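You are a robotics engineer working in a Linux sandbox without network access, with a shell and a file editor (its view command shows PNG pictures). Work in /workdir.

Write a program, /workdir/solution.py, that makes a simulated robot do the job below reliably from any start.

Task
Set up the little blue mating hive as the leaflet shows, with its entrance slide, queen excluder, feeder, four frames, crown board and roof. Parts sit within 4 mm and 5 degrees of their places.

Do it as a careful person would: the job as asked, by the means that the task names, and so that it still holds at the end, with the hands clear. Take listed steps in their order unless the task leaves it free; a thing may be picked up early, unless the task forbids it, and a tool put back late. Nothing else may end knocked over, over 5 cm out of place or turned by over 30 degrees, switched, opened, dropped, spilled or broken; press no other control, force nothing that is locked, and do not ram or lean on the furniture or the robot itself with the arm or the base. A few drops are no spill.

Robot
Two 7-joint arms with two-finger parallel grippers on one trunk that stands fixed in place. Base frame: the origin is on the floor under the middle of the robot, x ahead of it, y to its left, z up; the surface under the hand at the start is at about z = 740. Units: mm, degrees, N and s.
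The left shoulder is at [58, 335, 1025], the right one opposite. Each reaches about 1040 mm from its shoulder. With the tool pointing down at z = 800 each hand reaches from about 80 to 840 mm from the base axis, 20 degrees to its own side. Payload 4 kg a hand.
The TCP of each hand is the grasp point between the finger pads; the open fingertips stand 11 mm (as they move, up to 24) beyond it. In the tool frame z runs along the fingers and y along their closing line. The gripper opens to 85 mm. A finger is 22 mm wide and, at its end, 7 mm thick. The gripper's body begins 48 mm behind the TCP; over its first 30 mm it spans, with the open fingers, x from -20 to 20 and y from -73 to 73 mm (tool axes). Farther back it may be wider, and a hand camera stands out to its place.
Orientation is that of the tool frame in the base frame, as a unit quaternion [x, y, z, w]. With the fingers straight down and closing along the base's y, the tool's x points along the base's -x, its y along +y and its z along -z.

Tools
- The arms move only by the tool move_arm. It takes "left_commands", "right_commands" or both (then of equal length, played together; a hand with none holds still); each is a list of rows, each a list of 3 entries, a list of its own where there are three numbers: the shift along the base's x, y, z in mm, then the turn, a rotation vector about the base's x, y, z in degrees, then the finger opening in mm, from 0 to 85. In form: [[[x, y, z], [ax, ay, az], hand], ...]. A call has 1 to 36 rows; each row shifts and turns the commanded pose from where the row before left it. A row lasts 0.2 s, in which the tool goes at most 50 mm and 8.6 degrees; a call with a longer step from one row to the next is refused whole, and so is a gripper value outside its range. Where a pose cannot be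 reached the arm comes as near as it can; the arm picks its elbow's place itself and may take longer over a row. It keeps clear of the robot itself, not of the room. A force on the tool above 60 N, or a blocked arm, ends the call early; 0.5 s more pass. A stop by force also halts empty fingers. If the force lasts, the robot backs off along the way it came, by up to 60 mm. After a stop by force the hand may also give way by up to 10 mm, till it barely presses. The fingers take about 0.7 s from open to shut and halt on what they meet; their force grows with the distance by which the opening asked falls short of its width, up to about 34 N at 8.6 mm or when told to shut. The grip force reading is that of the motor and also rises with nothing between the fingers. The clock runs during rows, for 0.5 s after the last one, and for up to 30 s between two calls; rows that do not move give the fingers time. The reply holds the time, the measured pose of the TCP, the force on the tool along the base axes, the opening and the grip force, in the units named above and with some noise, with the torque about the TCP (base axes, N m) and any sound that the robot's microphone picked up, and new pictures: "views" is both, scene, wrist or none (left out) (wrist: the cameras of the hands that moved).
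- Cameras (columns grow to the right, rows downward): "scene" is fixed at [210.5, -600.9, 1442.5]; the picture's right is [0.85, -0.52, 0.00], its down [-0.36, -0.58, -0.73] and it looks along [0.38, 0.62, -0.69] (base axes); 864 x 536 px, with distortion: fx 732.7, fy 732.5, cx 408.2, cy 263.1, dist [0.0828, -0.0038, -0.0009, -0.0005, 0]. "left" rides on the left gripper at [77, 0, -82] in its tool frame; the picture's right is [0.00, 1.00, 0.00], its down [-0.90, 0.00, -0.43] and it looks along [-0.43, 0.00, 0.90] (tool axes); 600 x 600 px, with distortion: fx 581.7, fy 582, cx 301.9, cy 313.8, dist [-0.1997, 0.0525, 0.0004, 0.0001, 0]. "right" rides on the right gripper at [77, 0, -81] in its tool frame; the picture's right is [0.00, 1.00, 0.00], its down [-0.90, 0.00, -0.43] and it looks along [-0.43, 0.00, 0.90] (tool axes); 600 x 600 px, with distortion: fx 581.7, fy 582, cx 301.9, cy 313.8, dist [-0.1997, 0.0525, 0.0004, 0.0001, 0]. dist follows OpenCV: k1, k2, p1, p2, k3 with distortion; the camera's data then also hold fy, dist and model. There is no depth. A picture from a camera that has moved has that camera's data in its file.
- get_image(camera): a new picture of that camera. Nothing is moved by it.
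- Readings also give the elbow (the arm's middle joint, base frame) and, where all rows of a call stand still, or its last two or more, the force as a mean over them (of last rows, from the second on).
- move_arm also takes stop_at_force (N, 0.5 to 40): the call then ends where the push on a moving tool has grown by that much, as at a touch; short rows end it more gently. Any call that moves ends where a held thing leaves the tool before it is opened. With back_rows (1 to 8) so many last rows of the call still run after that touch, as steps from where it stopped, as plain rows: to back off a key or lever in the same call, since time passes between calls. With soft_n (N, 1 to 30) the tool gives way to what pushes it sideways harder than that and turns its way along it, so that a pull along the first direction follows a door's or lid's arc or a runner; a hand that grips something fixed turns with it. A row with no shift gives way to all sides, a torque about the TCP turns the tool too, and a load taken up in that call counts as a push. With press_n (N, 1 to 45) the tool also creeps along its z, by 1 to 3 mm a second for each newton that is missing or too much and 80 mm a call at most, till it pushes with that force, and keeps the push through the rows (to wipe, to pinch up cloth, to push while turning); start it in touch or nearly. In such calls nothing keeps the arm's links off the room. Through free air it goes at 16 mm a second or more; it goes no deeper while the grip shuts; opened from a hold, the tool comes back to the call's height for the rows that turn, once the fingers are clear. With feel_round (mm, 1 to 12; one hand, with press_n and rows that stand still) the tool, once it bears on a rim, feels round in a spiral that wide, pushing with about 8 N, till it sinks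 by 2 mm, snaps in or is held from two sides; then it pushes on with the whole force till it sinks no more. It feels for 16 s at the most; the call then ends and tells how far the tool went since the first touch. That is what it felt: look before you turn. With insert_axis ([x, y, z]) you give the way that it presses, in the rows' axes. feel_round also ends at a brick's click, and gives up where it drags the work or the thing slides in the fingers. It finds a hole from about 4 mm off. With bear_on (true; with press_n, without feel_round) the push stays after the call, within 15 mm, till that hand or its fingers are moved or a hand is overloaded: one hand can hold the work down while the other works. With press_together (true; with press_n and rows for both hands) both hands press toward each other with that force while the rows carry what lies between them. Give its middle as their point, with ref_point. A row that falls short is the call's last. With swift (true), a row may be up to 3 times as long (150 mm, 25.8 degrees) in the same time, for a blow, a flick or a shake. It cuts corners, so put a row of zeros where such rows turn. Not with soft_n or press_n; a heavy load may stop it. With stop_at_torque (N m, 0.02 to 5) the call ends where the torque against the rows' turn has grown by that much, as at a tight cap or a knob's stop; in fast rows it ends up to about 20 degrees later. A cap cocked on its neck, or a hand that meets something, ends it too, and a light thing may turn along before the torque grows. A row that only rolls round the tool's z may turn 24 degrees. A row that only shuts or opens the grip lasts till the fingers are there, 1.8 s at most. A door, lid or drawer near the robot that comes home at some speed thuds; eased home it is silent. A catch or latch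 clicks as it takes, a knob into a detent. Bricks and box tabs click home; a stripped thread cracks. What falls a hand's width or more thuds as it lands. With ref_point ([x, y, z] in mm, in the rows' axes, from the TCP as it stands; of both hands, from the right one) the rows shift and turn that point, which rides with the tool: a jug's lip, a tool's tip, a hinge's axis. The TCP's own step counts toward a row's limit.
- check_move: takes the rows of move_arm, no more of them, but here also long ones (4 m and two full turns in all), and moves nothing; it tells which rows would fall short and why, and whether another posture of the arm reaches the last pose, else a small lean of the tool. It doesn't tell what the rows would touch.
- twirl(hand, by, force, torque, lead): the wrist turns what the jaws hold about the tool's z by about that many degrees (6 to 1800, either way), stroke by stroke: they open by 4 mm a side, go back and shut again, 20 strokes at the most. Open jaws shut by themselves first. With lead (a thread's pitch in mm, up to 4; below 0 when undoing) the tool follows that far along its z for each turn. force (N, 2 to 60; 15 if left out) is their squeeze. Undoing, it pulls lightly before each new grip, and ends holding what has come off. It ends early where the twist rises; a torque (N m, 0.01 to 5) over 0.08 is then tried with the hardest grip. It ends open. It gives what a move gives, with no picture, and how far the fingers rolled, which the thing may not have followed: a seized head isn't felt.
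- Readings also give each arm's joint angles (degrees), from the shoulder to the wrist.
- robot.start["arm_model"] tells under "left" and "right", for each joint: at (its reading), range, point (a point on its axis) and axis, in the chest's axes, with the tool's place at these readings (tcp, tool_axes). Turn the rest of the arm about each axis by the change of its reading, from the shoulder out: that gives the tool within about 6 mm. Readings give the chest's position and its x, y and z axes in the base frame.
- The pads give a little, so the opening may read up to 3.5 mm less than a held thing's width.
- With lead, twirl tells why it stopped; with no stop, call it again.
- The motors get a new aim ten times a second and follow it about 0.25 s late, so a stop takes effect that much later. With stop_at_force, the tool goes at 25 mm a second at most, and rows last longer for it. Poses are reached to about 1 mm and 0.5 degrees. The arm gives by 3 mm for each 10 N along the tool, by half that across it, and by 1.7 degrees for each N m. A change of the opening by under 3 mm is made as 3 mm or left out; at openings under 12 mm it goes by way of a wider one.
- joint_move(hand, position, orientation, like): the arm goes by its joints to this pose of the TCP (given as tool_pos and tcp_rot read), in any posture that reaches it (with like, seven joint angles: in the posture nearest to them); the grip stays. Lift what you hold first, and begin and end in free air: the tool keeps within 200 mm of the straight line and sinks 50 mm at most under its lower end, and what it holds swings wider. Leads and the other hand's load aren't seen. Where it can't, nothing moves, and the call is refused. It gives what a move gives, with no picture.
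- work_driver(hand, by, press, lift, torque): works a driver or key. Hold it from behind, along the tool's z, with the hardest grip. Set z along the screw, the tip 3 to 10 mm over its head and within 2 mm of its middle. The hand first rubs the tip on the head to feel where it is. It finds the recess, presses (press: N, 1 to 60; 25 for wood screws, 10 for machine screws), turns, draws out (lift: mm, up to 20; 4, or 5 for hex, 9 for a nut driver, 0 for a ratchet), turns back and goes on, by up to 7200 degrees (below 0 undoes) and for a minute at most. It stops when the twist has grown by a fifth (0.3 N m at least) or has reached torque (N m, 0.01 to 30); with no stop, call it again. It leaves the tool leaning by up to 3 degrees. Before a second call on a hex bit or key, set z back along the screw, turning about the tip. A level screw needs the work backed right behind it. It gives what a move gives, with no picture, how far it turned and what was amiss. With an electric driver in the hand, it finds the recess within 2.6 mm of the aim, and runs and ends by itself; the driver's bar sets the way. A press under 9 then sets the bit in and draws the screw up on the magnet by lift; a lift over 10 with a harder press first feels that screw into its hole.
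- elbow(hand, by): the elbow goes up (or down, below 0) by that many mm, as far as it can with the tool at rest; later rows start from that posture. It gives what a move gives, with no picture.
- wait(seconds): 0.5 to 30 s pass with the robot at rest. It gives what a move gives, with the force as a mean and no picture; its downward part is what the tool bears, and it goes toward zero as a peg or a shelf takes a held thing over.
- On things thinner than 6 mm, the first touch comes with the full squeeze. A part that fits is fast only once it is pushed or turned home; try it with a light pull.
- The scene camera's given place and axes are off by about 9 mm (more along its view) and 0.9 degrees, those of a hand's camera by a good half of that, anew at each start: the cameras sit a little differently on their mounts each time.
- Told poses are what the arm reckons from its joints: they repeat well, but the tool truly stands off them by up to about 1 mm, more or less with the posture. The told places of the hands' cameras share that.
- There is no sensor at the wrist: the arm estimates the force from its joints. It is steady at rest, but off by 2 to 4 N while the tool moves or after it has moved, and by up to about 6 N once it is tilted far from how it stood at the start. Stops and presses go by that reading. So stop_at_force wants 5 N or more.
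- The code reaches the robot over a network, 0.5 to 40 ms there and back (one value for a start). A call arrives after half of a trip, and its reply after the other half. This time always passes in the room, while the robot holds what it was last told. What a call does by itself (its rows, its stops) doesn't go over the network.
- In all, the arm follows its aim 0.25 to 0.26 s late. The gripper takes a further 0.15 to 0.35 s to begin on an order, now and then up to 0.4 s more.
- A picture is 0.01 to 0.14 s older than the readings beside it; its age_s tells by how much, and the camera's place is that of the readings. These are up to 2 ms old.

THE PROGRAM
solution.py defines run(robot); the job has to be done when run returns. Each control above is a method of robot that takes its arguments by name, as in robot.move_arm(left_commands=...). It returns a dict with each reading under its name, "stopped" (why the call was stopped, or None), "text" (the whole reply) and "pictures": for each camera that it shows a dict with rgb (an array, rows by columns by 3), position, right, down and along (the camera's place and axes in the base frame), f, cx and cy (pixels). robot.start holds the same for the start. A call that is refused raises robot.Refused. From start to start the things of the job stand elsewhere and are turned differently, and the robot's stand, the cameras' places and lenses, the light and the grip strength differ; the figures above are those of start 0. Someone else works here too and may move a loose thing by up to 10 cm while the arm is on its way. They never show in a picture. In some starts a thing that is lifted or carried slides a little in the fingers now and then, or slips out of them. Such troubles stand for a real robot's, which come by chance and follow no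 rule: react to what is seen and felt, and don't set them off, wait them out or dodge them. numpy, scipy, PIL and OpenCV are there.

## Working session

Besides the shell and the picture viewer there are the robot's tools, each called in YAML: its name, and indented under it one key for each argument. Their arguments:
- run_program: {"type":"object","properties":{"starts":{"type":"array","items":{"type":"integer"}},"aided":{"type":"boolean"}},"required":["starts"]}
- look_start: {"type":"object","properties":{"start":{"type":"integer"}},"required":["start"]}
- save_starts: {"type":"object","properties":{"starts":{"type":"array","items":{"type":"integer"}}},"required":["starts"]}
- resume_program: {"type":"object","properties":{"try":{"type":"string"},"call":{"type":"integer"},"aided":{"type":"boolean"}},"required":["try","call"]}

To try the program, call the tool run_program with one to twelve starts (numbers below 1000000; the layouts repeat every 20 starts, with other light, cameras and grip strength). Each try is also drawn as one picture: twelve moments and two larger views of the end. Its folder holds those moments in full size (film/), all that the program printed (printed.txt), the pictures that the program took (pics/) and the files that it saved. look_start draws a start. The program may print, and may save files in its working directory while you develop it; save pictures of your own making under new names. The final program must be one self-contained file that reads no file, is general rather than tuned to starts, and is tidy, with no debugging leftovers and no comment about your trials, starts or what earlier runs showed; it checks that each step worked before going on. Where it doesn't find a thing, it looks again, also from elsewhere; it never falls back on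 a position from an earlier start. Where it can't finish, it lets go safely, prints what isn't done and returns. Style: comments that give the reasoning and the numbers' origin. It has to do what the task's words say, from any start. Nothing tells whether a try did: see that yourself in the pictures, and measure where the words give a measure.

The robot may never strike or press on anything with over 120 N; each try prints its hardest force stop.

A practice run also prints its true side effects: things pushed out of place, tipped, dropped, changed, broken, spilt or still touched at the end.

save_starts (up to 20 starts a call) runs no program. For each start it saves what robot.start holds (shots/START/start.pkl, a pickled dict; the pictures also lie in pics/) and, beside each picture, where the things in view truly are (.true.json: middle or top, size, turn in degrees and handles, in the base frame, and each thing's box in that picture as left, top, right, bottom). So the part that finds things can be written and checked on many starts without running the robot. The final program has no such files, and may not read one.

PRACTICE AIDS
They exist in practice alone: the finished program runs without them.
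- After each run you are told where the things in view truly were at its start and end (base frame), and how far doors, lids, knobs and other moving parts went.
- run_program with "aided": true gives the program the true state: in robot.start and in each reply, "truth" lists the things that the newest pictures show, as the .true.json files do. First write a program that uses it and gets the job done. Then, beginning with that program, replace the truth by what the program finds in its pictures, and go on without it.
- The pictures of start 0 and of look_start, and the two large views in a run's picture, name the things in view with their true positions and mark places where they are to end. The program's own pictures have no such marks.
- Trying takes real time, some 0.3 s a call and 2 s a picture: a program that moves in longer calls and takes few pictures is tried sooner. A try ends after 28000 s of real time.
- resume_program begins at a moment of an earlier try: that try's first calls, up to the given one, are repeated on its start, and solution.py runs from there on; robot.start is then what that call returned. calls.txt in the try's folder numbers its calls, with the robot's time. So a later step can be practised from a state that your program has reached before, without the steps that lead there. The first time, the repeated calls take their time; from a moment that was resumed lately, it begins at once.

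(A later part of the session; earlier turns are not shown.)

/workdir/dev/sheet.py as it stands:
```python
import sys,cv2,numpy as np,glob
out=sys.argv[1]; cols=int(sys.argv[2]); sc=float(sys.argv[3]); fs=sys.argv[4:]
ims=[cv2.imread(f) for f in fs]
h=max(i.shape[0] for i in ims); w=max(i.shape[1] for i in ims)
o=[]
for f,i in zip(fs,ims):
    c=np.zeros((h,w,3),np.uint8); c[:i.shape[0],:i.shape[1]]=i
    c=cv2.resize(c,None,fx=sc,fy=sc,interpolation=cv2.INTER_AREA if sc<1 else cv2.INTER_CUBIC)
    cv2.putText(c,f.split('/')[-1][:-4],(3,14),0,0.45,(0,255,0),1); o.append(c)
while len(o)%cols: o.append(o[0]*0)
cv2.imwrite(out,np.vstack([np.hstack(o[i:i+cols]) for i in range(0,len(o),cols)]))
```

run_program:
  starts: [6]

```text
start 6: the program ran to its end; ended at 172 s after 108 calls; force stops 0; side effects: none; picture: runs/007_start6/film.png
truly, at the start (base frame, mm): mating hive middle [567.0, -38.0, 801.0], turned -90.0 degrees; entrance slide middle [467.0, -341.0, 752.0], turned -70.0 degrees; queen excluder middle [560.0, -421.0, 796.0], turned -90.0 degrees; fondant feeder middle [454.0, -209.0, 796.0], turned -90.0 degrees; foundation frame middle [560.0, -210.0, 792.0], turned -90.0 degrees; foundation frame middle [560.0, -260.0, 792.0], turned -90.0 degrees; foundation frame middle [560.0, -310.0, 792.0], turned -90.0 degrees; foundation frame middle [560.0, -360.0, 792.0], turned -90.0 degrees; crown board middle [398.0, 254.0, 759.0], turned -84.0 degrees; hive roof middle [555.0, 269.0, 781.0], turned -84.0 degrees; mating hive leaflet middle [808.0, -8.0, 873.0], turned -76.0 degrees; mating hive fittings board middle [495.0, -315.0, 758.0], turned -90.0 degrees; mating hive parts board middle [483.0, 262.0, 744.0], turned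 -84.0 degrees
truly, at the end (base frame, mm): mating hive middle [566.0, -35.0, 801.0], turned -91.0 degrees; entrance slide middle [467.0, -341.0, 752.0], turned -70.0 degrees; queen excluder middle [560.0, -421.0, 796.0], turned -90.0 degrees; fondant feeder middle [454.0, -209.0, 796.0], turned -90.0 degrees; foundation frame middle [560.0, -210.0, 792.0], turned -90.0 degrees; foundation frame middle [560.0, -260.0, 792.0], turned -90.0 degrees; foundation frame middle [563.0, -310.0, 792.0], turned -90.0 degrees; foundation frame middle [569.0, -360.0, 792.0], turned -90.0 degrees; crown board middle [398.0, 254.0, 759.0], turned -84.0 degrees; hive roof middle [555.0, 269.0, 781.0], turned -84.0 degrees; mating hive parts board middle [483.0, 262.0, 744.0], turned -84.0 degrees; mating hive fittings board middle [495.0, -315.0, 758.0], turned -90.0 degrees; mating hive leaflet middle [808.0, -8.0, 873.0], turned -76.0 degrees
ik? [ 578.   -4. 1005.] [  42.   69.    0.   -0.   23.  125. -120.] 2.6 -8.3
refused it found no way there; nothing moved
go err right [512.  46. 838.] 3.4 0.9 [50.0, 61.1, 0.0, 49.6, 20.5, 86.5, -146.5]
go err right [513.  45. 980.] 2.1 0.6 [50.5, 55.9, 1.5, 34.5, 19.7, 105.3, -138.4]
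go err right [ 391. -388.  813.] 50.0 0.1 [-55.8, 19.1, -47.5, 145.1, -67.2, -9.1, 81.8]
go err right [ 467. -307.  823.] 8.6 1.3 [24.0, 35.9, 4.0, 108.3, 29.7, 48.1, -133.2]
go err right [ 467. -305.  980.] 7.9 1.2 [21.4, 23.0, 0.9, 97.6, 24.7, 70.6, -121.3]
go err right [ 480. -376.  821.] 14.3 2.3 [-25.1, 45.9, -0.5, 90.4, -26.1, 70.1, -29.4]
go err right [ 481. -379.  980.] 14.1 2.4 [-23.1, 35.6, 0.8, 81.8, -24.2, 88.2, -39.2]
op 122.5 [450.4, -300.0, 1050.4] F [1.2, 0.3, -0.6] M [-0.05, 0.09, -0.06] op 60.1 0.0 [3.8, 11.9, -0.6, 92.2, 0.2, 75.9, -4.5] None
op 123.9 [450.4, -300.0, 1050.4] F [1.1, 0.4, -0.6] M [-0.06, 0.07, -0.06] op 30.1 0.1 [3.8, 11.9, -0.6, 92.2, 0.2, 75.9, -4.5] None
op 125.0 [450.4, -300.0, 1050.4] F [1.0, 0.4, -0.6] M [-0.07, 0.06, -0.05] op 13.9 0.1 [3.8, 11.9, -0.6, 92.2, 0.2, 75.9, -4.5] None
op 126.2 [450.4, -300.0, 1050.4] F [1.2, 0.4, -0.5] M [-0.06, 0.09, -0.06] op 0.0 21.3 [3.8, 11.9, -0.6, 92.2, 0.2, 75.9, -4.5] None
ik? [ 578.  -72. 1005.] [  46.   73.    0.   -6.   20.  127. -126.] 47.2 -10.3
refused it found no way there; nothing moved
```

```bash
cd /workdir; F=($(ls runs/007_start6/pics/*.png | grep -v 000_)); echo ${#F[@]}; python3 dev/sheet.py tmp/a.png 3 1 ${F[@]:2:9};  python3 dev/sheet.py tmp/b.png 3 1 ${F[@]:11:6} ${F[@]:18:3}; python3 -c "
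import pickle
for i,p in enumerate(pickle.load(open('runs/007_start6/log.pkl','rb'))): print(i,p['tag'],p['cam'],p['position'],end=' | ')
print()
for i,p in enumerate(pickle.load(open('runs/004_start6/log.pkl','rb'))): print(i,p['tag'],end=' | ')"
```

```text
26
0 hive right [ 578.3  -38.4 1131.6] | 1 hive right [ 578.    36.6 1101. ] | 2 hive right [ 653.2  -38.  1100.6] | 3 groove right [534.3 -81.8 986.7] | 4 groove right [622.4 -80.6 986.9] | 5 notch right [622.6  -8.2 987.2] | 6 notch right [533.9  12.2 987. ] | 7 notch right [623.7 -48.7 961.2] | 8 rail right [516.   11.3 944.3] | 9 rail right [501.   10.1 943.8] | 10 rail side right [ 490.2 -122.1  890.4] | 11 stand right [ 424.8 -388.9  970.2] | 12 slide right [ 464.3 -340.3  937.6] | 13 slide right [ 518.  -482.   859.5] | 14 excl right [ 560.1 -584.5  896.2] | 15 frame right [ 448.1 -493.9  934.3] | 16 feeder right [ 455.1 -209.2  989.6] | 17 fing60 right [ 527.5 -300.5 1131.9] | 18 fing30 right [ 527.5 -300.5 1131.9] | 19 fing14 right [ 527.5 -300.5 1131.9] | 20 fing0 right [ 527.5 -300.5 1131.9] | 21 hive left [ 577.9  -37.  1131.8] | 22 hive left [ 578.6 -112.1 1101.2] | 23 hive left [ 471.8   67.1 1064.4] | 24 crown left [ 397.9  254.8 1010.1] | 25 roof left [ 613.4  269.8 1094.9] | 
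0 hive top | 1 hive top L | 2 hive top R | 3 hive | 4 ent | 5 ent | 6 ent | 7 ent | 8 ent | 9 groove | 10 groove | 11 groove | 12 slide | 13 slide | 14 slide | 15 slide | 16 feeder | 17 feeder | 18 frames | 19 frames | 20 frames | 21 frames | 22 crown | 23 roof | 24 roof | 25 crown | 26 roof | 
```

View /workdir/tmp/a.png

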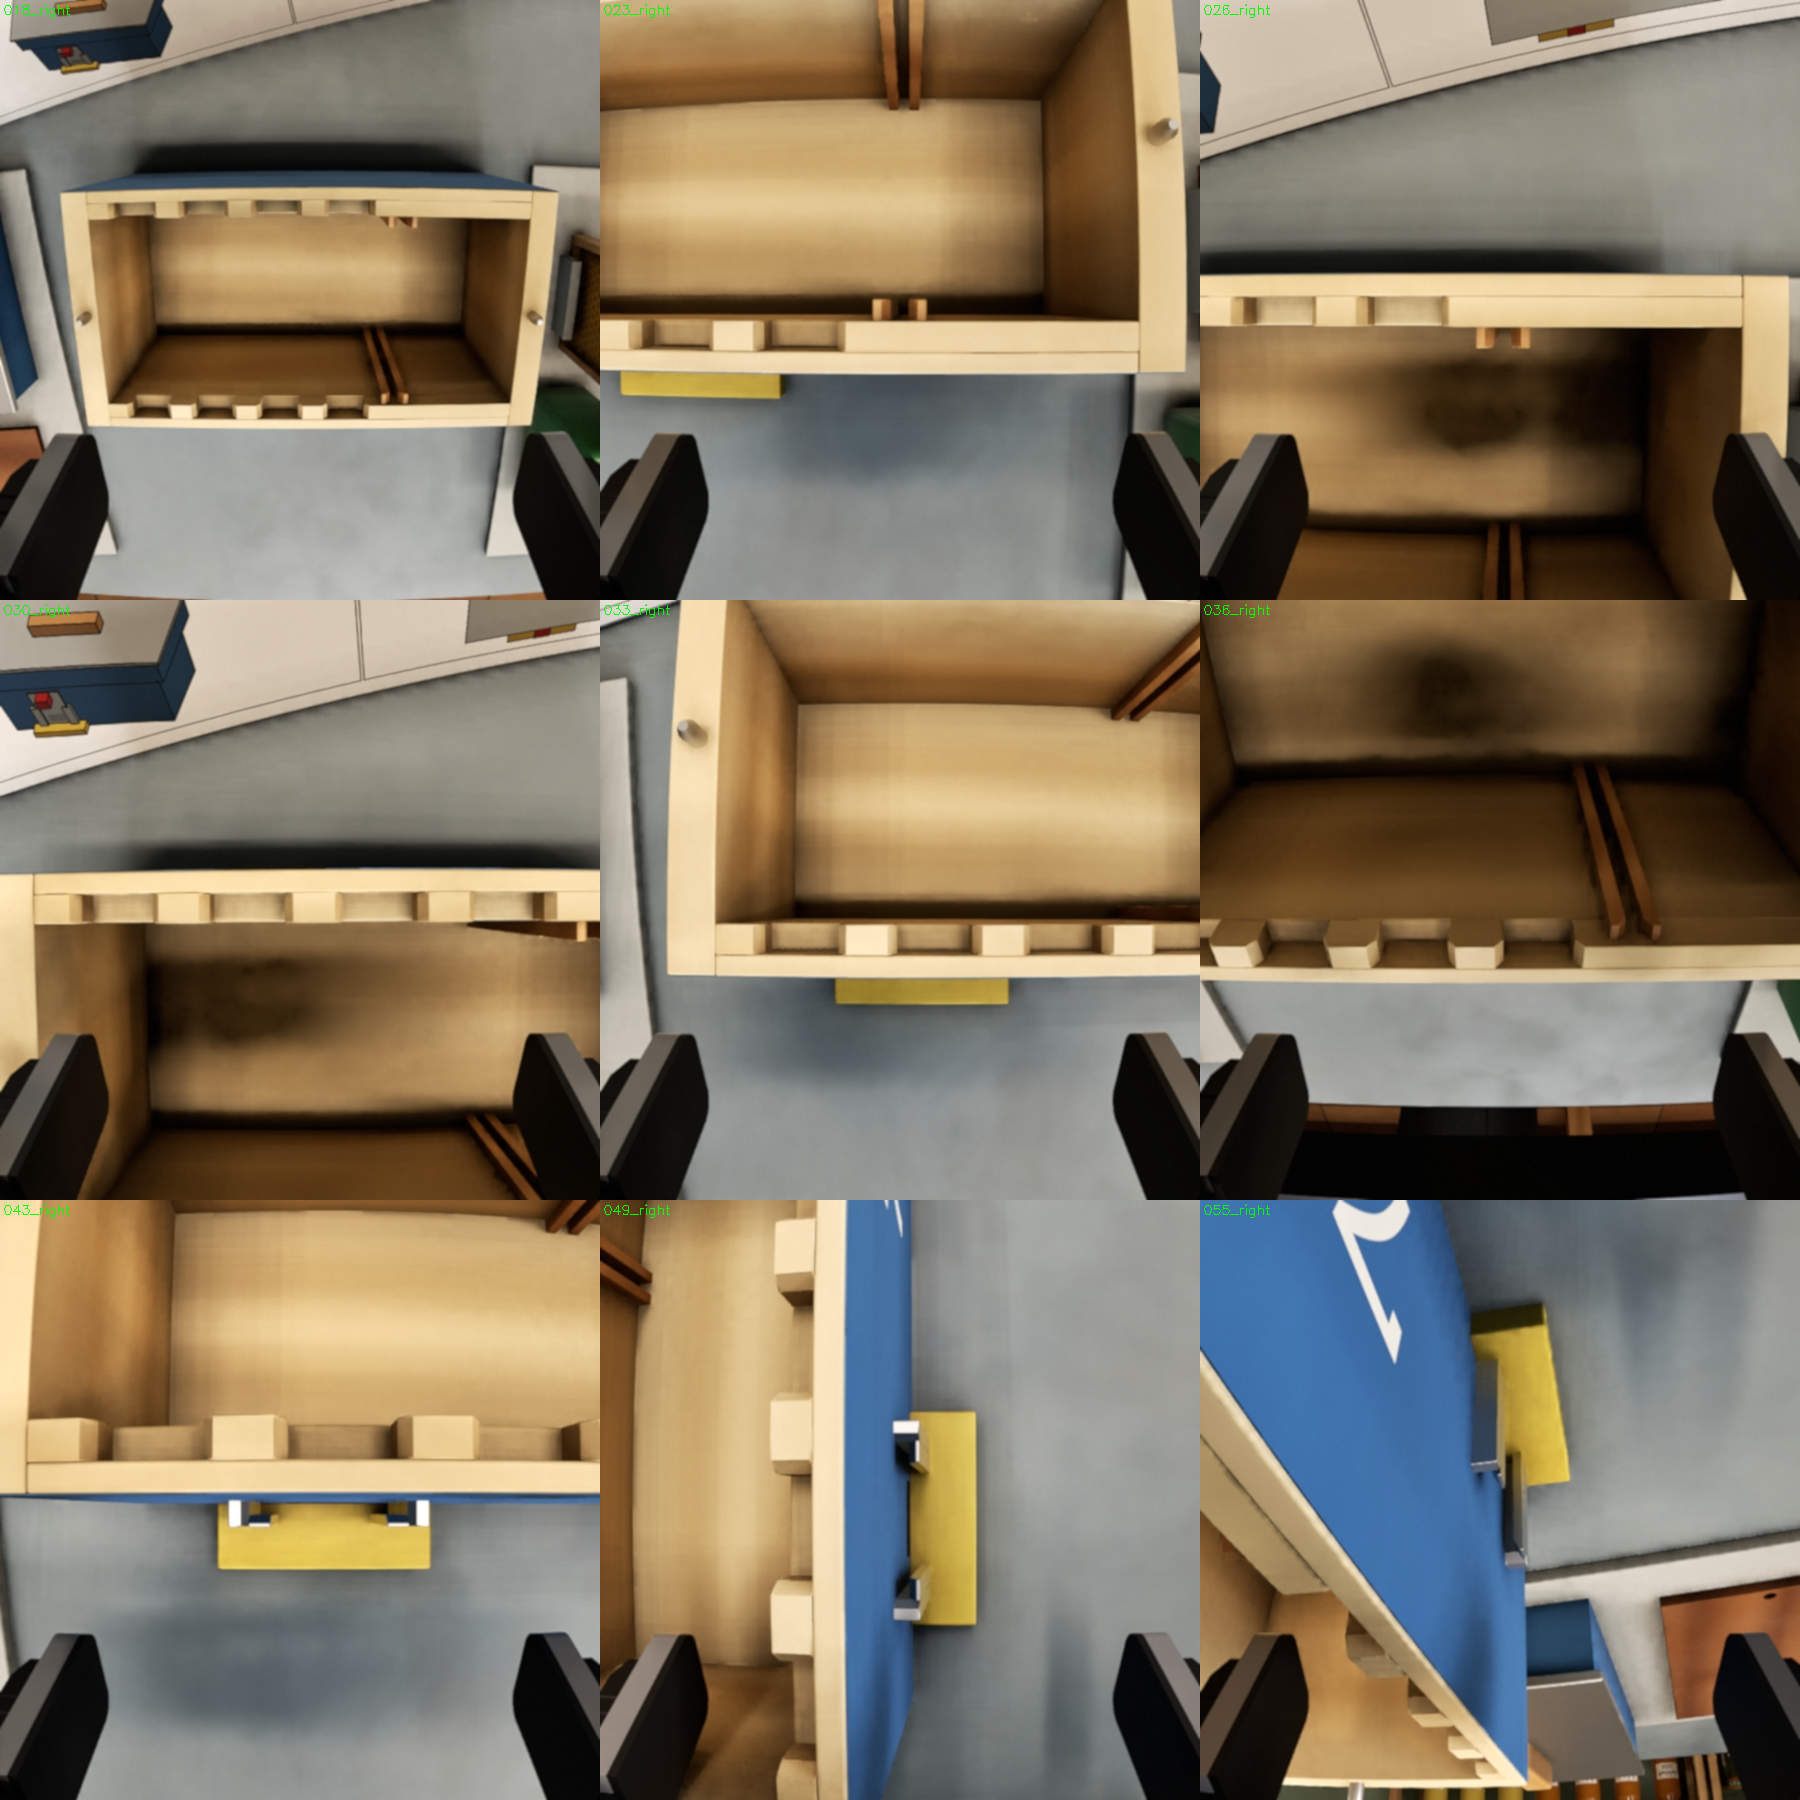

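View /workdir/tmp/b.png

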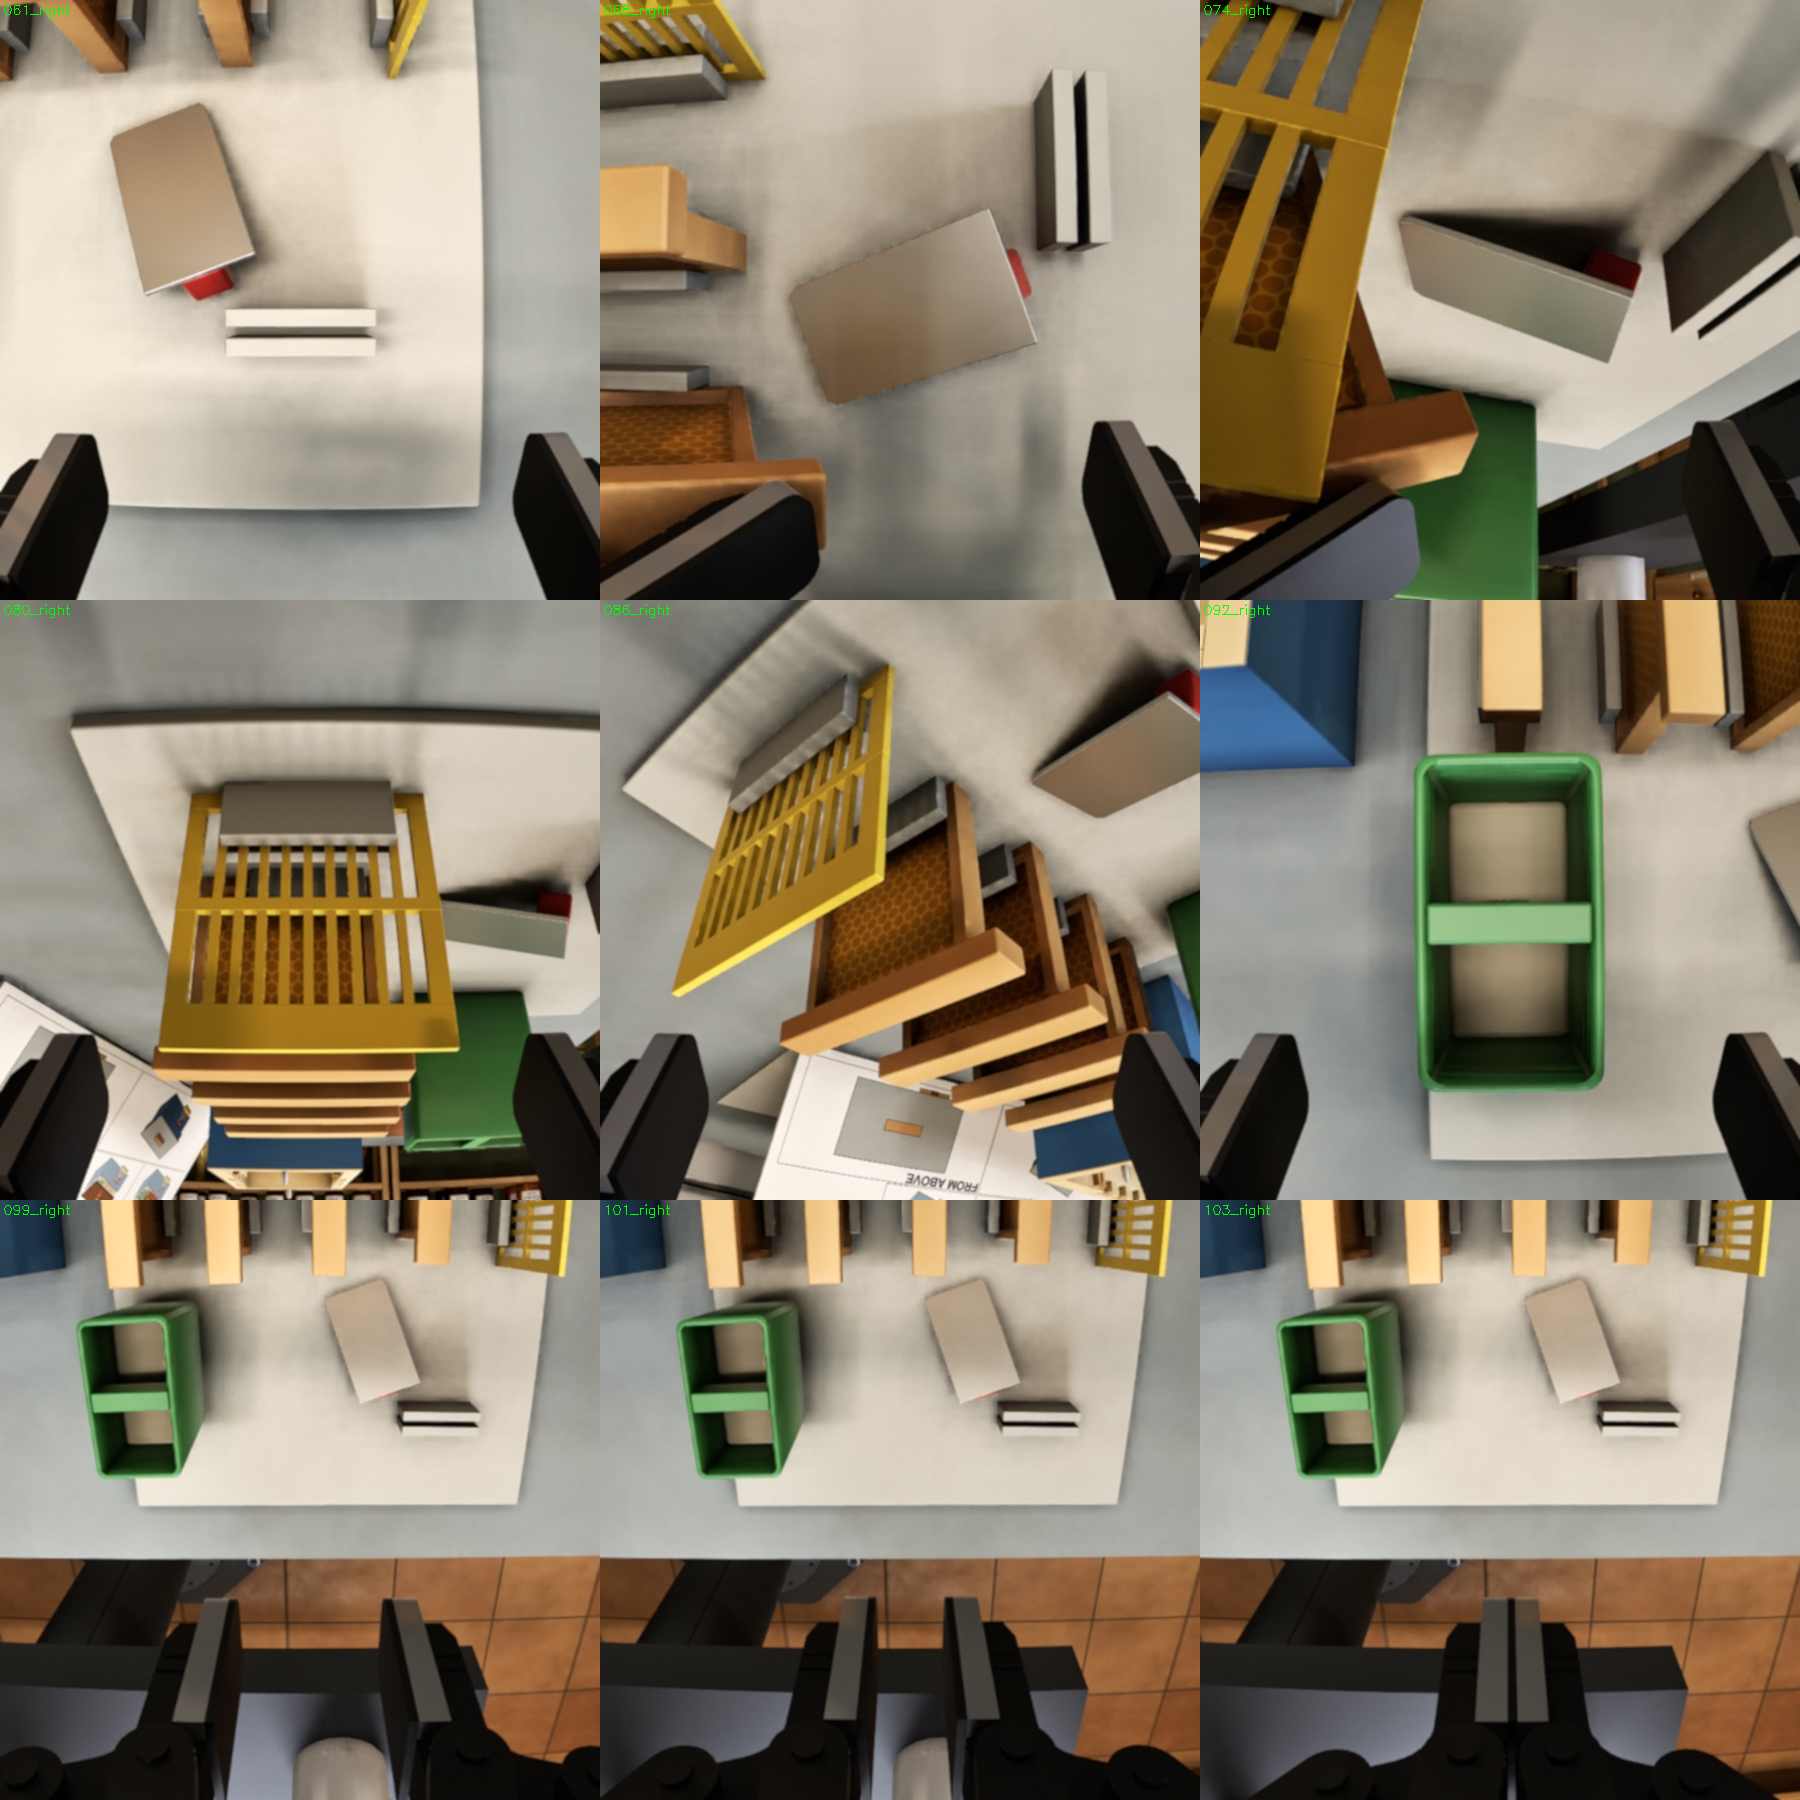

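```bash
cd /workdir; cat > dev/g0.py <<'E'
"""Measuring tool: parametric edge models fitted over many views together with the camera mounts."""
import numpy as np, cv2, pickle
from scipy.spatial.transform import Rotation as Rot
from scipy.optimize import least_squares
np.set_printoptions(precision=2,suppress=True,linewidth=170)
def T(R=np.eye(3),t=(0,0,0)):
    M=np.eye(4); M[:3,:3]=R; M[:3,3]=t; return M
def delta(x): return T(Rot.from_rotvec(x[3:6],degrees=True).as_matrix(),x[:3])
def planar(x,y,z,a): return delta(np.array([x,y,z,0,0,a],float))
def ap(M,P): return np.asarray(P)@M[:3,:3].T+M[:3,3]
inv=np.linalg.inv
class V:
    def __init__(s,p):
        s.p=p; s.rgb=p['rgb']; s.cam=p['cam']; s.told=T(np.stack([p['right'],p['down'],p['along']],1),p['position'])
        u,_,vt=np.linalg.svd(s.told[:3,:3]); s.told[:3,:3]=u@vt
        s.C=s.told.copy(); a,b=p[s.cam+'_pose']; s.tool=T(b,a)
        lab=cv2.GaussianBlur(cv2.cvtColor(s.rgb.astype(np.float32)/255,cv2.COLOR_RGB2Lab),(0,0),0.8)
        s.gx=cv2.Sobel(lab,-1,1,0)/8; s.gy=cv2.Sobel(lab,-1,0,1)/8
        s.K=np.array([[p['f'],0,p['cx']],[0,p['fy'],p['cy']],[0,0,1]])
    def pix(s,Q):
        k1,k2,p1,p2,k3=s.p['dist']; z=np.maximum(Q[...,2],1); x=Q[...,0]/z; y=Q[...,1]/z; r=np.minimum(x*x+y*y,1.2); d=1+r*(k1+r*(k2+r*k3))
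        return np.stack([s.p['f']*(x*d+2*p1*x*y+p2*(r+2*x*x))+s.p['cx'],s.p['fy']*(y*d+p1*(r+2*y*y)+2*p2*x*y)+s.p['cy']],-1)
    def proj(s,P): return s.pix(ap(inv(s.C),P))
    def ray(s,u):
        q=cv2.undistortPointsIter(np.array(u,float).reshape(-1,1,2),s.K,np.array(s.p['dist']),None,None,(3,50,1e-9))[:,0]
        return np.c_[q,np.ones(len(q))]@s.C[:3,:3].T
    def back(s,u,M=np.eye(4),axis=2,val=0):
        I=inv(M); o=ap(I,s.C[:3,3]); d=s.ray(u)@I[:3,:3].T
        return o+d*((val-o[axis])/d[:,axis])[:,None]
def samp(im,u):
    return cv2.remap(im,u[...,0].astype(np.float32),u[...,1].astype(np.float32),cv2.INTER_LINEAR)
def hidden(o,P,boxes,sh=0.4):
    h=np.zeros(len(P),bool); d=P-o; d=np.where(abs(d)<1e-9,1e-9,d)
    for b in boxes:
        b=np.array(b,float).reshape(3,2); a=(b[:,0]+sh-o)/d; c=(b[:,1]-sh-o)/d
        t0=np.minimum(a,c).max(1); t1=np.maximum(a,c).min(1); h|=(t0<t1)&(t0<1)&(t1>0)
    return h
def edges(v,u,n,reach):
    s=np.arange(-reach-1,reach+1.01,0.5); t=n[:,::-1]*[1,-1]
    g=0
    for k in(-2,0,2):
        q=u[:,None]+s[None,:,None]*n[:,None]+k*t[:,None]
        g=g+samp(v.gx,q)*n[:,0,None,None]+samp(v.gy,q)*n[:,1,None,None]
    g=np.linalg.norm(g,axis=2)/3
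    g=cv2.GaussianBlur(g,(5,1),1.0)
    pk=(g[:,1:-1]>=g[:,:-2])&(g[:,1:-1]>g[:,2:])
    sc=pk*np.sqrt(np.minimum(g[:,1:-1],8))*np.exp(-(s[1:-1]/reach)**2*1.5)
    i=sc.argmax(1)+1; r=np.arange(len(u)); a,b,c=g[r,i-1],g[r,i],g[r,i+1]
    return s[i]+0.25*(a-c)/np.minimum(a-2*b+c,-1e-6),b*(sc.max(1)>0)
def solve(model,x0,sig,views,reaches=(10,6,4,3,2,2),verbose=True):
    """model(x, i) -> camera pose, list of (pose, segments, boxes)"""
    names=list(x0); x=np.array([x0[k] for k in names],float); xs=x.copy(); sg=np.array([sig.get(k,3) for k in names])
    def pts(segs,ns): return np.vstack([np.array(a)+np.outer((np.arange(n)+1)/(n+1),np.subtract(b,a)) for (a,b),n in zip(segs,ns)])
    for reach in reaches:
        obs=[]
        for i,v in enumerate(views):
            C,things=model(dict(zip(names,x)),i); v.C=C
            for j,(M,segs,boxes) in enumerate(things):
                if not segs: continue
                ns=[max(1,int(np.linalg.norm(np.subtract(b,a))/3)) for a,b in segs]
                P=pts(segs,ns); D=np.vstack([[np.subtract(b,a)/np.linalg.norm(np.subtract(b,a))]*n for (a,b),n in zip(segs,ns)])
                W=ap(M,P); u=v.proj(W); t=v.proj(ap(M,P+D))-u; L=np.linalg.norm(t,axis=1)+1e-9; n=(t/L[:,None])[:,::-1]*[1,-1]
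                ok=(u>8).all(1)&(u<592).all(1)&(L>0.4)&(ap(inv(C),W)[:,2]>30)
                for M2,_,b2 in things: ok&=~hidden(ap(inv(M2),C[:3,3]),ap(inv(M2),W),b2)
                if not getattr(v,'nofing',0): ok&=~((u[:,1]>425)&((u[:,0]<125)|(u[:,0]>500)))
                if not ok.any(): continue
                s,g=edges(v,u[ok],n[ok],reach); k=np.where(ok)[0][g>0.8]
                obs.append((i,j,ns,k,u[k]+n[k]*s[g>0.8,None],n[k],np.minimum(g[g>0.8]/3,1)))
        def res(x):
            p=dict(zip(names,x)); o=[]; ms={}
            for i,j,ns,k,u,n,w in obs:
                if i not in ms: ms[i]=model(p,i)
                C,th=ms[i]; M,segs,_=th[j]
                o.append(w*((views[i].pix(ap(inv(C)@M,pts(segs,ns)[k]))-u)*n).sum(1))
            return np.concatenate(o)
        for it in range(2):
            r=res(x); J=np.stack([(res(x+e*1e-2)-r)/1e-2 for e in np.eye(len(x))],1); dx=np.zeros(len(x))
            for _ in range(5):
                w=1/(1+((r+J@dx)/(reach/4))**2); A=(J.T*w)@J+np.diag(1/sg**2)
                dx=-np.linalg.solve(A,(J.T*w)@r+(x-xs)/sg**2)
            x=x+dx
    r=res(x); p=dict(zip(names,x)); sd=np.sqrt(np.diag(inv(A)))
    for i,v in enumerate(views): v.C=model(p,i)[0]
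    if verbose: print('n',len(r),'med',np.median(abs(r)).round(2),' '.join(f'{k}={a:.2f}'+(f'(±{b:.1f})' if b>0.3 else '') for k,a,b in zip(names,x,sd) if not k.startswith('_')))
    return p
def draw(v,things,k=1):
    im=cv2.resize(v.rgb[...,::-1],None,fx=k,fy=k,interpolation=cv2.INTER_CUBIC).copy()
    for M,segs,_ in things:
        for a,b in segs:
            W=ap(M,np.linspace(a,b,max(2,int(np.linalg.norm(np.subtract(b,a))/1.5)))); ok=np.ones(len(W),bool)
            for M2,_,b2 in things: ok&=~hidden(ap(inv(M2),v.C[:3,3]),ap(inv(M2),W),b2)
            for u in (v.proj(W[ok])+0.5)*k-0.5:
                if 0<=u[0]<600*k-1 and 0<=u[1]<600*k-1: im[int(u[1]+.5),int(u[0]+.5)]=(255,0,255)
    return im
def rect(v,M,axis,val,r0,r1,k=10):
    """rectified picture of the plane axis=val of frame M with a mm ruler"""
    o=[a for a in range(3) if a!=axis]; A,B=np.meshgrid(np.arange(r0[0],r0[1],1/k),np.arange(r1[1],r1[0],-1/k))
    P=np.zeros(A.shape+(3,)); P[...,o[0]]=A; P[...,o[1]]=B; P[...,axis]=val
    u=v.proj(ap(M,P)).astype(np.float32); im=cv2.remap(v.rgb[...,::-1].copy(),u[...,0],u[...,1],cv2.INTER_CUBIC)
    for a in range(int(np.ceil(r0[0]/5))*5,int(r0[1]),5):
        X=int((a-r0[0])*k)
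        if a%10==0: cv2.putText(im,str(a),(X+1,10),0,0.35,(0,255,0),1)
        for b in range(int(np.ceil(r1[0]/5))*5,int(r1[1]),5):
            Y=int((r1[1]-b)*k); cv2.circle(im,(X,Y),1 if a%10 or b%10 else 2,(0,255,0),-1)
            if b%10==0: cv2.putText(im,str(b),(0,Y),0,0.35,(0,255,0),1)
    return im
def loop(ps): return [(ps[i],ps[(i+1)%len(ps)]) for i in range(len(ps))]
def ring(a,b,z,c=0): return [((-a+c,s*b,z),(a-c,s*b,z)) for s in(-1,1)]+[((s*a,-b+c,z),(s*a,b-c,z)) for s in(-1,1)]
def posts(a,b,z0,z1): return [((s*a,t*b,z0),(s*a,t*b,z1)) for s in(-1,1) for t in(-1,1)]
def six(p,n): return np.array([p[n+k] for k in 'xyzabc'])
def add6(x0,sig,n,st,sr,init=(0,)*6):
    for k,s,i in zip('xyzabc',[st]*3+[sr]*3,init): x0[n+k]=i; sig[n+k]=s
A=[V(p) for p in pickle.load(open('/workdir/runs/004_start6/log.pkl','rb'))]
B=[V(p) for p in pickle.load(open('/workdir/runs/007_start6/log.pkl','rb'))]
E
cat > dev/g1.py <<'E'
from g0 import *
views=[A[i] for i in(0,2,3,4,5,6,7,8,9,11)]+B[:9]
print(inv(A[0].tool)@A[0].told,'\n',inv(B[3].tool)@B[3].told,A[0].p['dist'],A[0].p['f'])
x0=dict(hx=578,hy=-38,hz=740,ha=-90,H=112,ix=96,iy=44,lx0=-80,lx1=-20,ly=-78,lz=12,lz0=4); sig=dict(hz=.01)
add6(x0,sig,'m',5,1)
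for i in range(len(views)): add6(x0,sig,f'_v{i}',0.05,0.01)
def hive(p):
    H=p['H']; ix=p['ix']; iy=p['iy']
    s=ring(108,56,H)+posts(108,56,5,H)+[((t*ix,-44,H),(t*ix,44,H)) for t in(-1,1)]+[((30,t*iy,H),(96,t*iy,H)) for t in(-1,1)]
    a,b,c,z=p['lx0'],p['lx1'],p['ly'],p['lz']
    s+=[((a,-56,z),(a,c,z)),((a,c,z),(b,c,z)),((b,c,z),(b,-56,z))]
    bx=[(-108,108,-56,-44,0,H),(-108,108,44,56,0,H),(-108,-96,-56,56,0,H),(96,108,-56,56,0,H)]
    return planar(p['hx'],p['hy'],p['hz'],p['ha']),s,bx
for k in list(x0):
    if k.startswith('_v'): del x0[k]
def model(p,i): return views[i].told@delta(six(p,'m')),[hive(p)]
p=solve(model,x0,sig,views,reaches=(20,14,10,6,4,3,2))
pickle.dump(p,open('/workdir/tmp/p1.pkl','wb'))
ims=[draw(views[i],[hive(p)]) for i in(2,5,7,10,11,13)]
cv2.imwrite('/workdir/tmp/a.png',np.vstack([np.hstack(ims[:3]),np.hstack(ims[3:])]))
E
cd dev; time python3 g1.py
```

```text
[[  0.    -0.9   -0.43  76.81]
 [  1.     0.    -0.     0.54]
 [  0.    -0.43   0.9  -81.52]
 [  0.     0.     0.     1.  ]] 
 [[  0.    -0.9   -0.43  77.04]
 [  1.     0.     0.     0.24]
 [  0.    -0.43   0.9  -81.36]
 [  0.     0.     0.     1.  ]] [-0.2   0.05  0.    0.    0.  ] 581.7
n 3742 med 0.38 hx=577.89 hy=-38.62 hz=740.00 ha=-89.85 H=111.42 ix=95.88 iy=43.90 lx0=-79.99 lx1=-10.05 ly=-78.10 lz=11.07 lz0=4.00(±3.0) mx=-0.37 my=-2.83 mz=3.78 ma=-0.53 mb=-0.61 mc=0.03
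real	0m2.390s
user	0m3.185s
sys	0m0.501s
```

View /workdir/tmp/a.png

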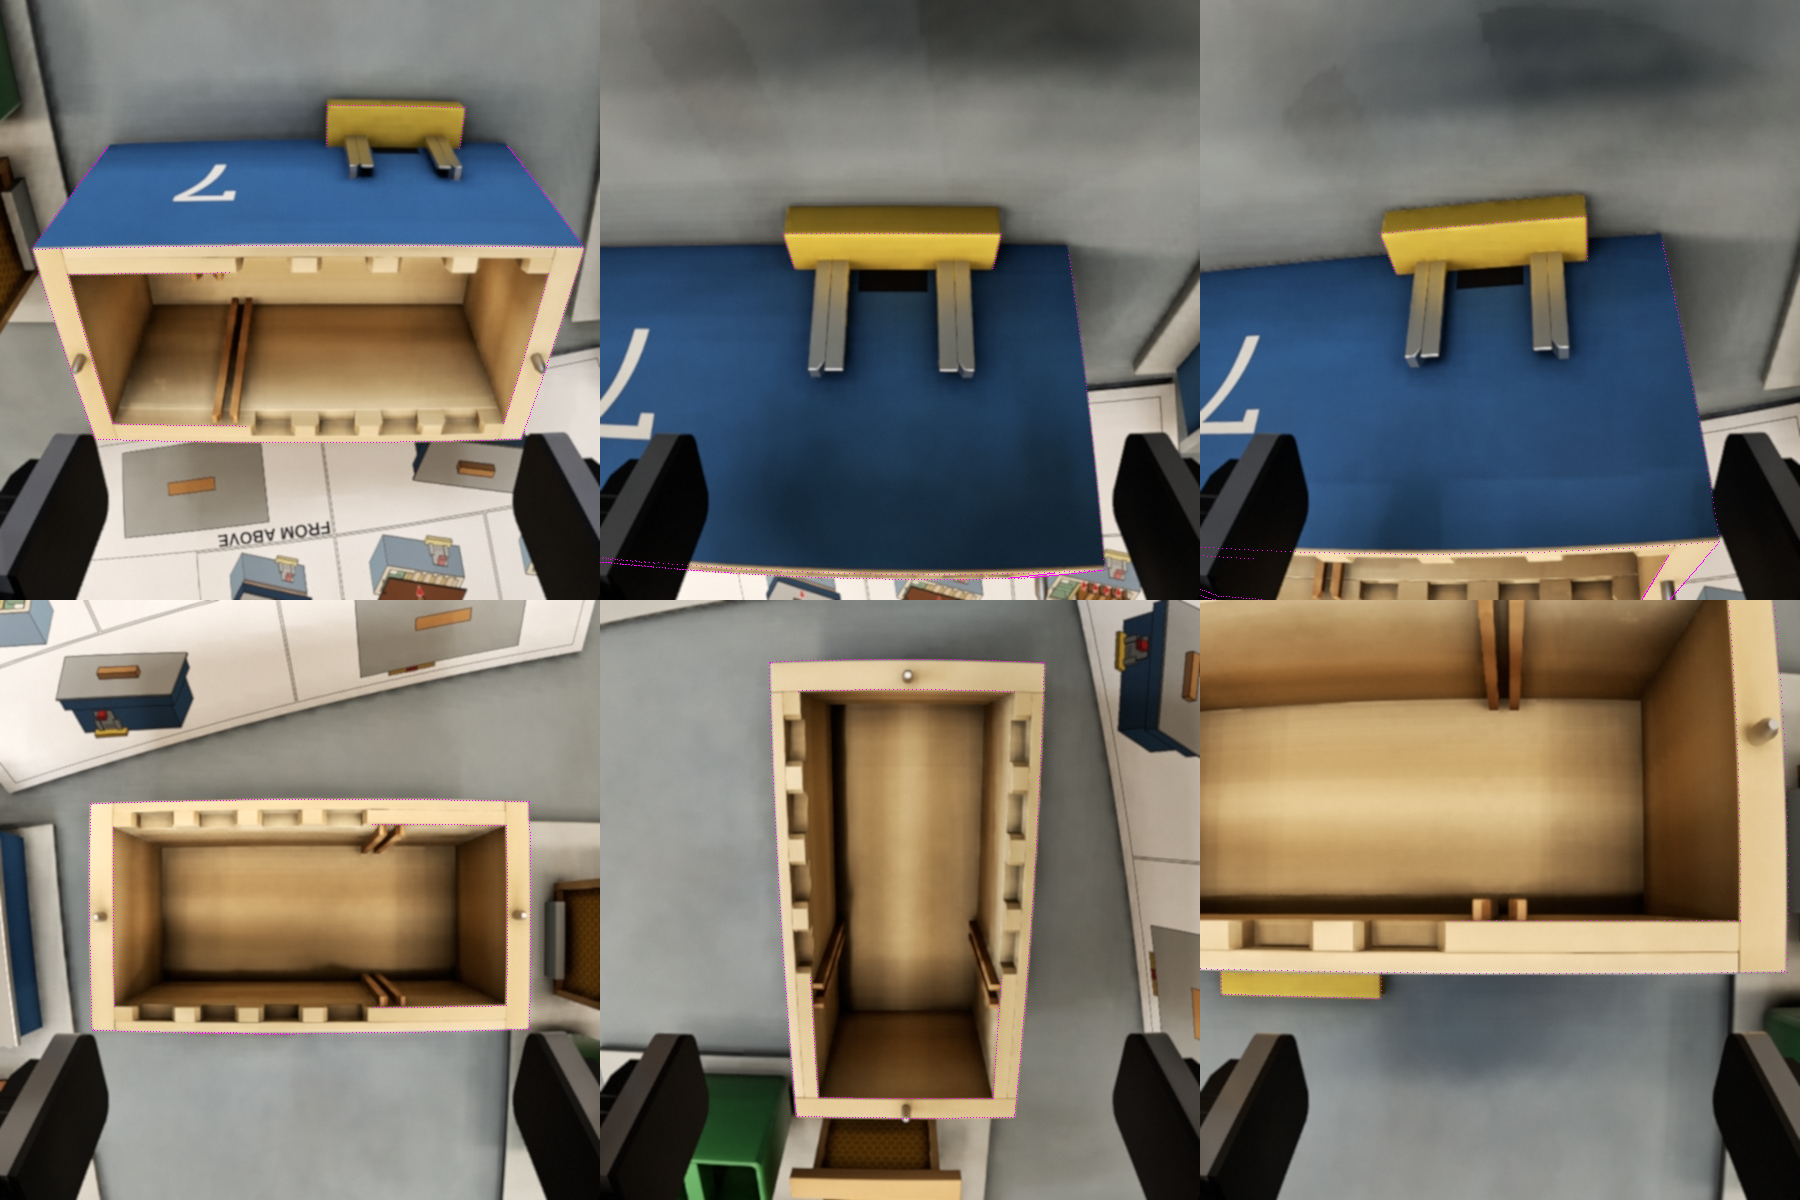

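```bash
cd /workdir/dev; cat > g2.py <<'E'
from g0 import *
p=pickle.load(open('/workdir/tmp/p1.pkl','rb')); p.update(H=112,ix=96,iy=44,lx0=-80,lx1=-10,ly=-78,lz=12,hz=739.4)
def hive(p):
    H=p['H']; ix=p['ix']; iy=p['iy']
    s=ring(108,56,H)+posts(108,56,5,H)+[((t*ix,-44,H),(t*ix,44,H)) for t in(-1,1)]+[((30,t*iy,H),(96,t*iy,H)) for t in(-1,1)]
    a,b,c,z=p['lx0'],p['lx1'],p['ly'],p['lz']
    s+=[((a,-56,z),(a,c,z)),((a,c,z),(b,c,z)),((b,c,z),(b,-56,z))]
    bx=[(-108,108,-56,-44,0,H),(-108,108,44,56,0,H),(-108,-96,-56,56,0,H),(96,108,-56,56,0,H)]
    return planar(p['hx'],p['hy'],p['hz'],p['ha']),s,bx
Hv=hive(p); M=Hv[0]; mt=delta(six(p,'m'))
def reg(v):
    x0={};sig={}; add6(x0,sig,'v',1,0.1)
    solve(lambda q,i:(v.told@mt@delta(six(q,'v')),[Hv]),x0,sig,[v],reaches=(5,3,2),verbose=False); return v
if __name__=='__main__':
    a=rect(reg(B[3]),M,2,112,(-20,60),(-62,-30),10)
    b=rect(reg(B[6]),M,2,112,(-110,-30),(-62,-30),10)
    c=rect(reg(B[7]),M,1,-44,(-20,60),(85,117),10)
    d=rect(reg(A[6]),M,1,-62,(-85,-5),(0,64),10)
    e=rect(reg(B[8]),M,2,58,(-85,-5),(-82,-50),10)
    cv2.imwrite('/workdir/tmp/a.png',np.hstack([np.vstack([a,b,c]),np.vstack([d,e])]))
E
python3 g2.py
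```

```text
(no output)
```

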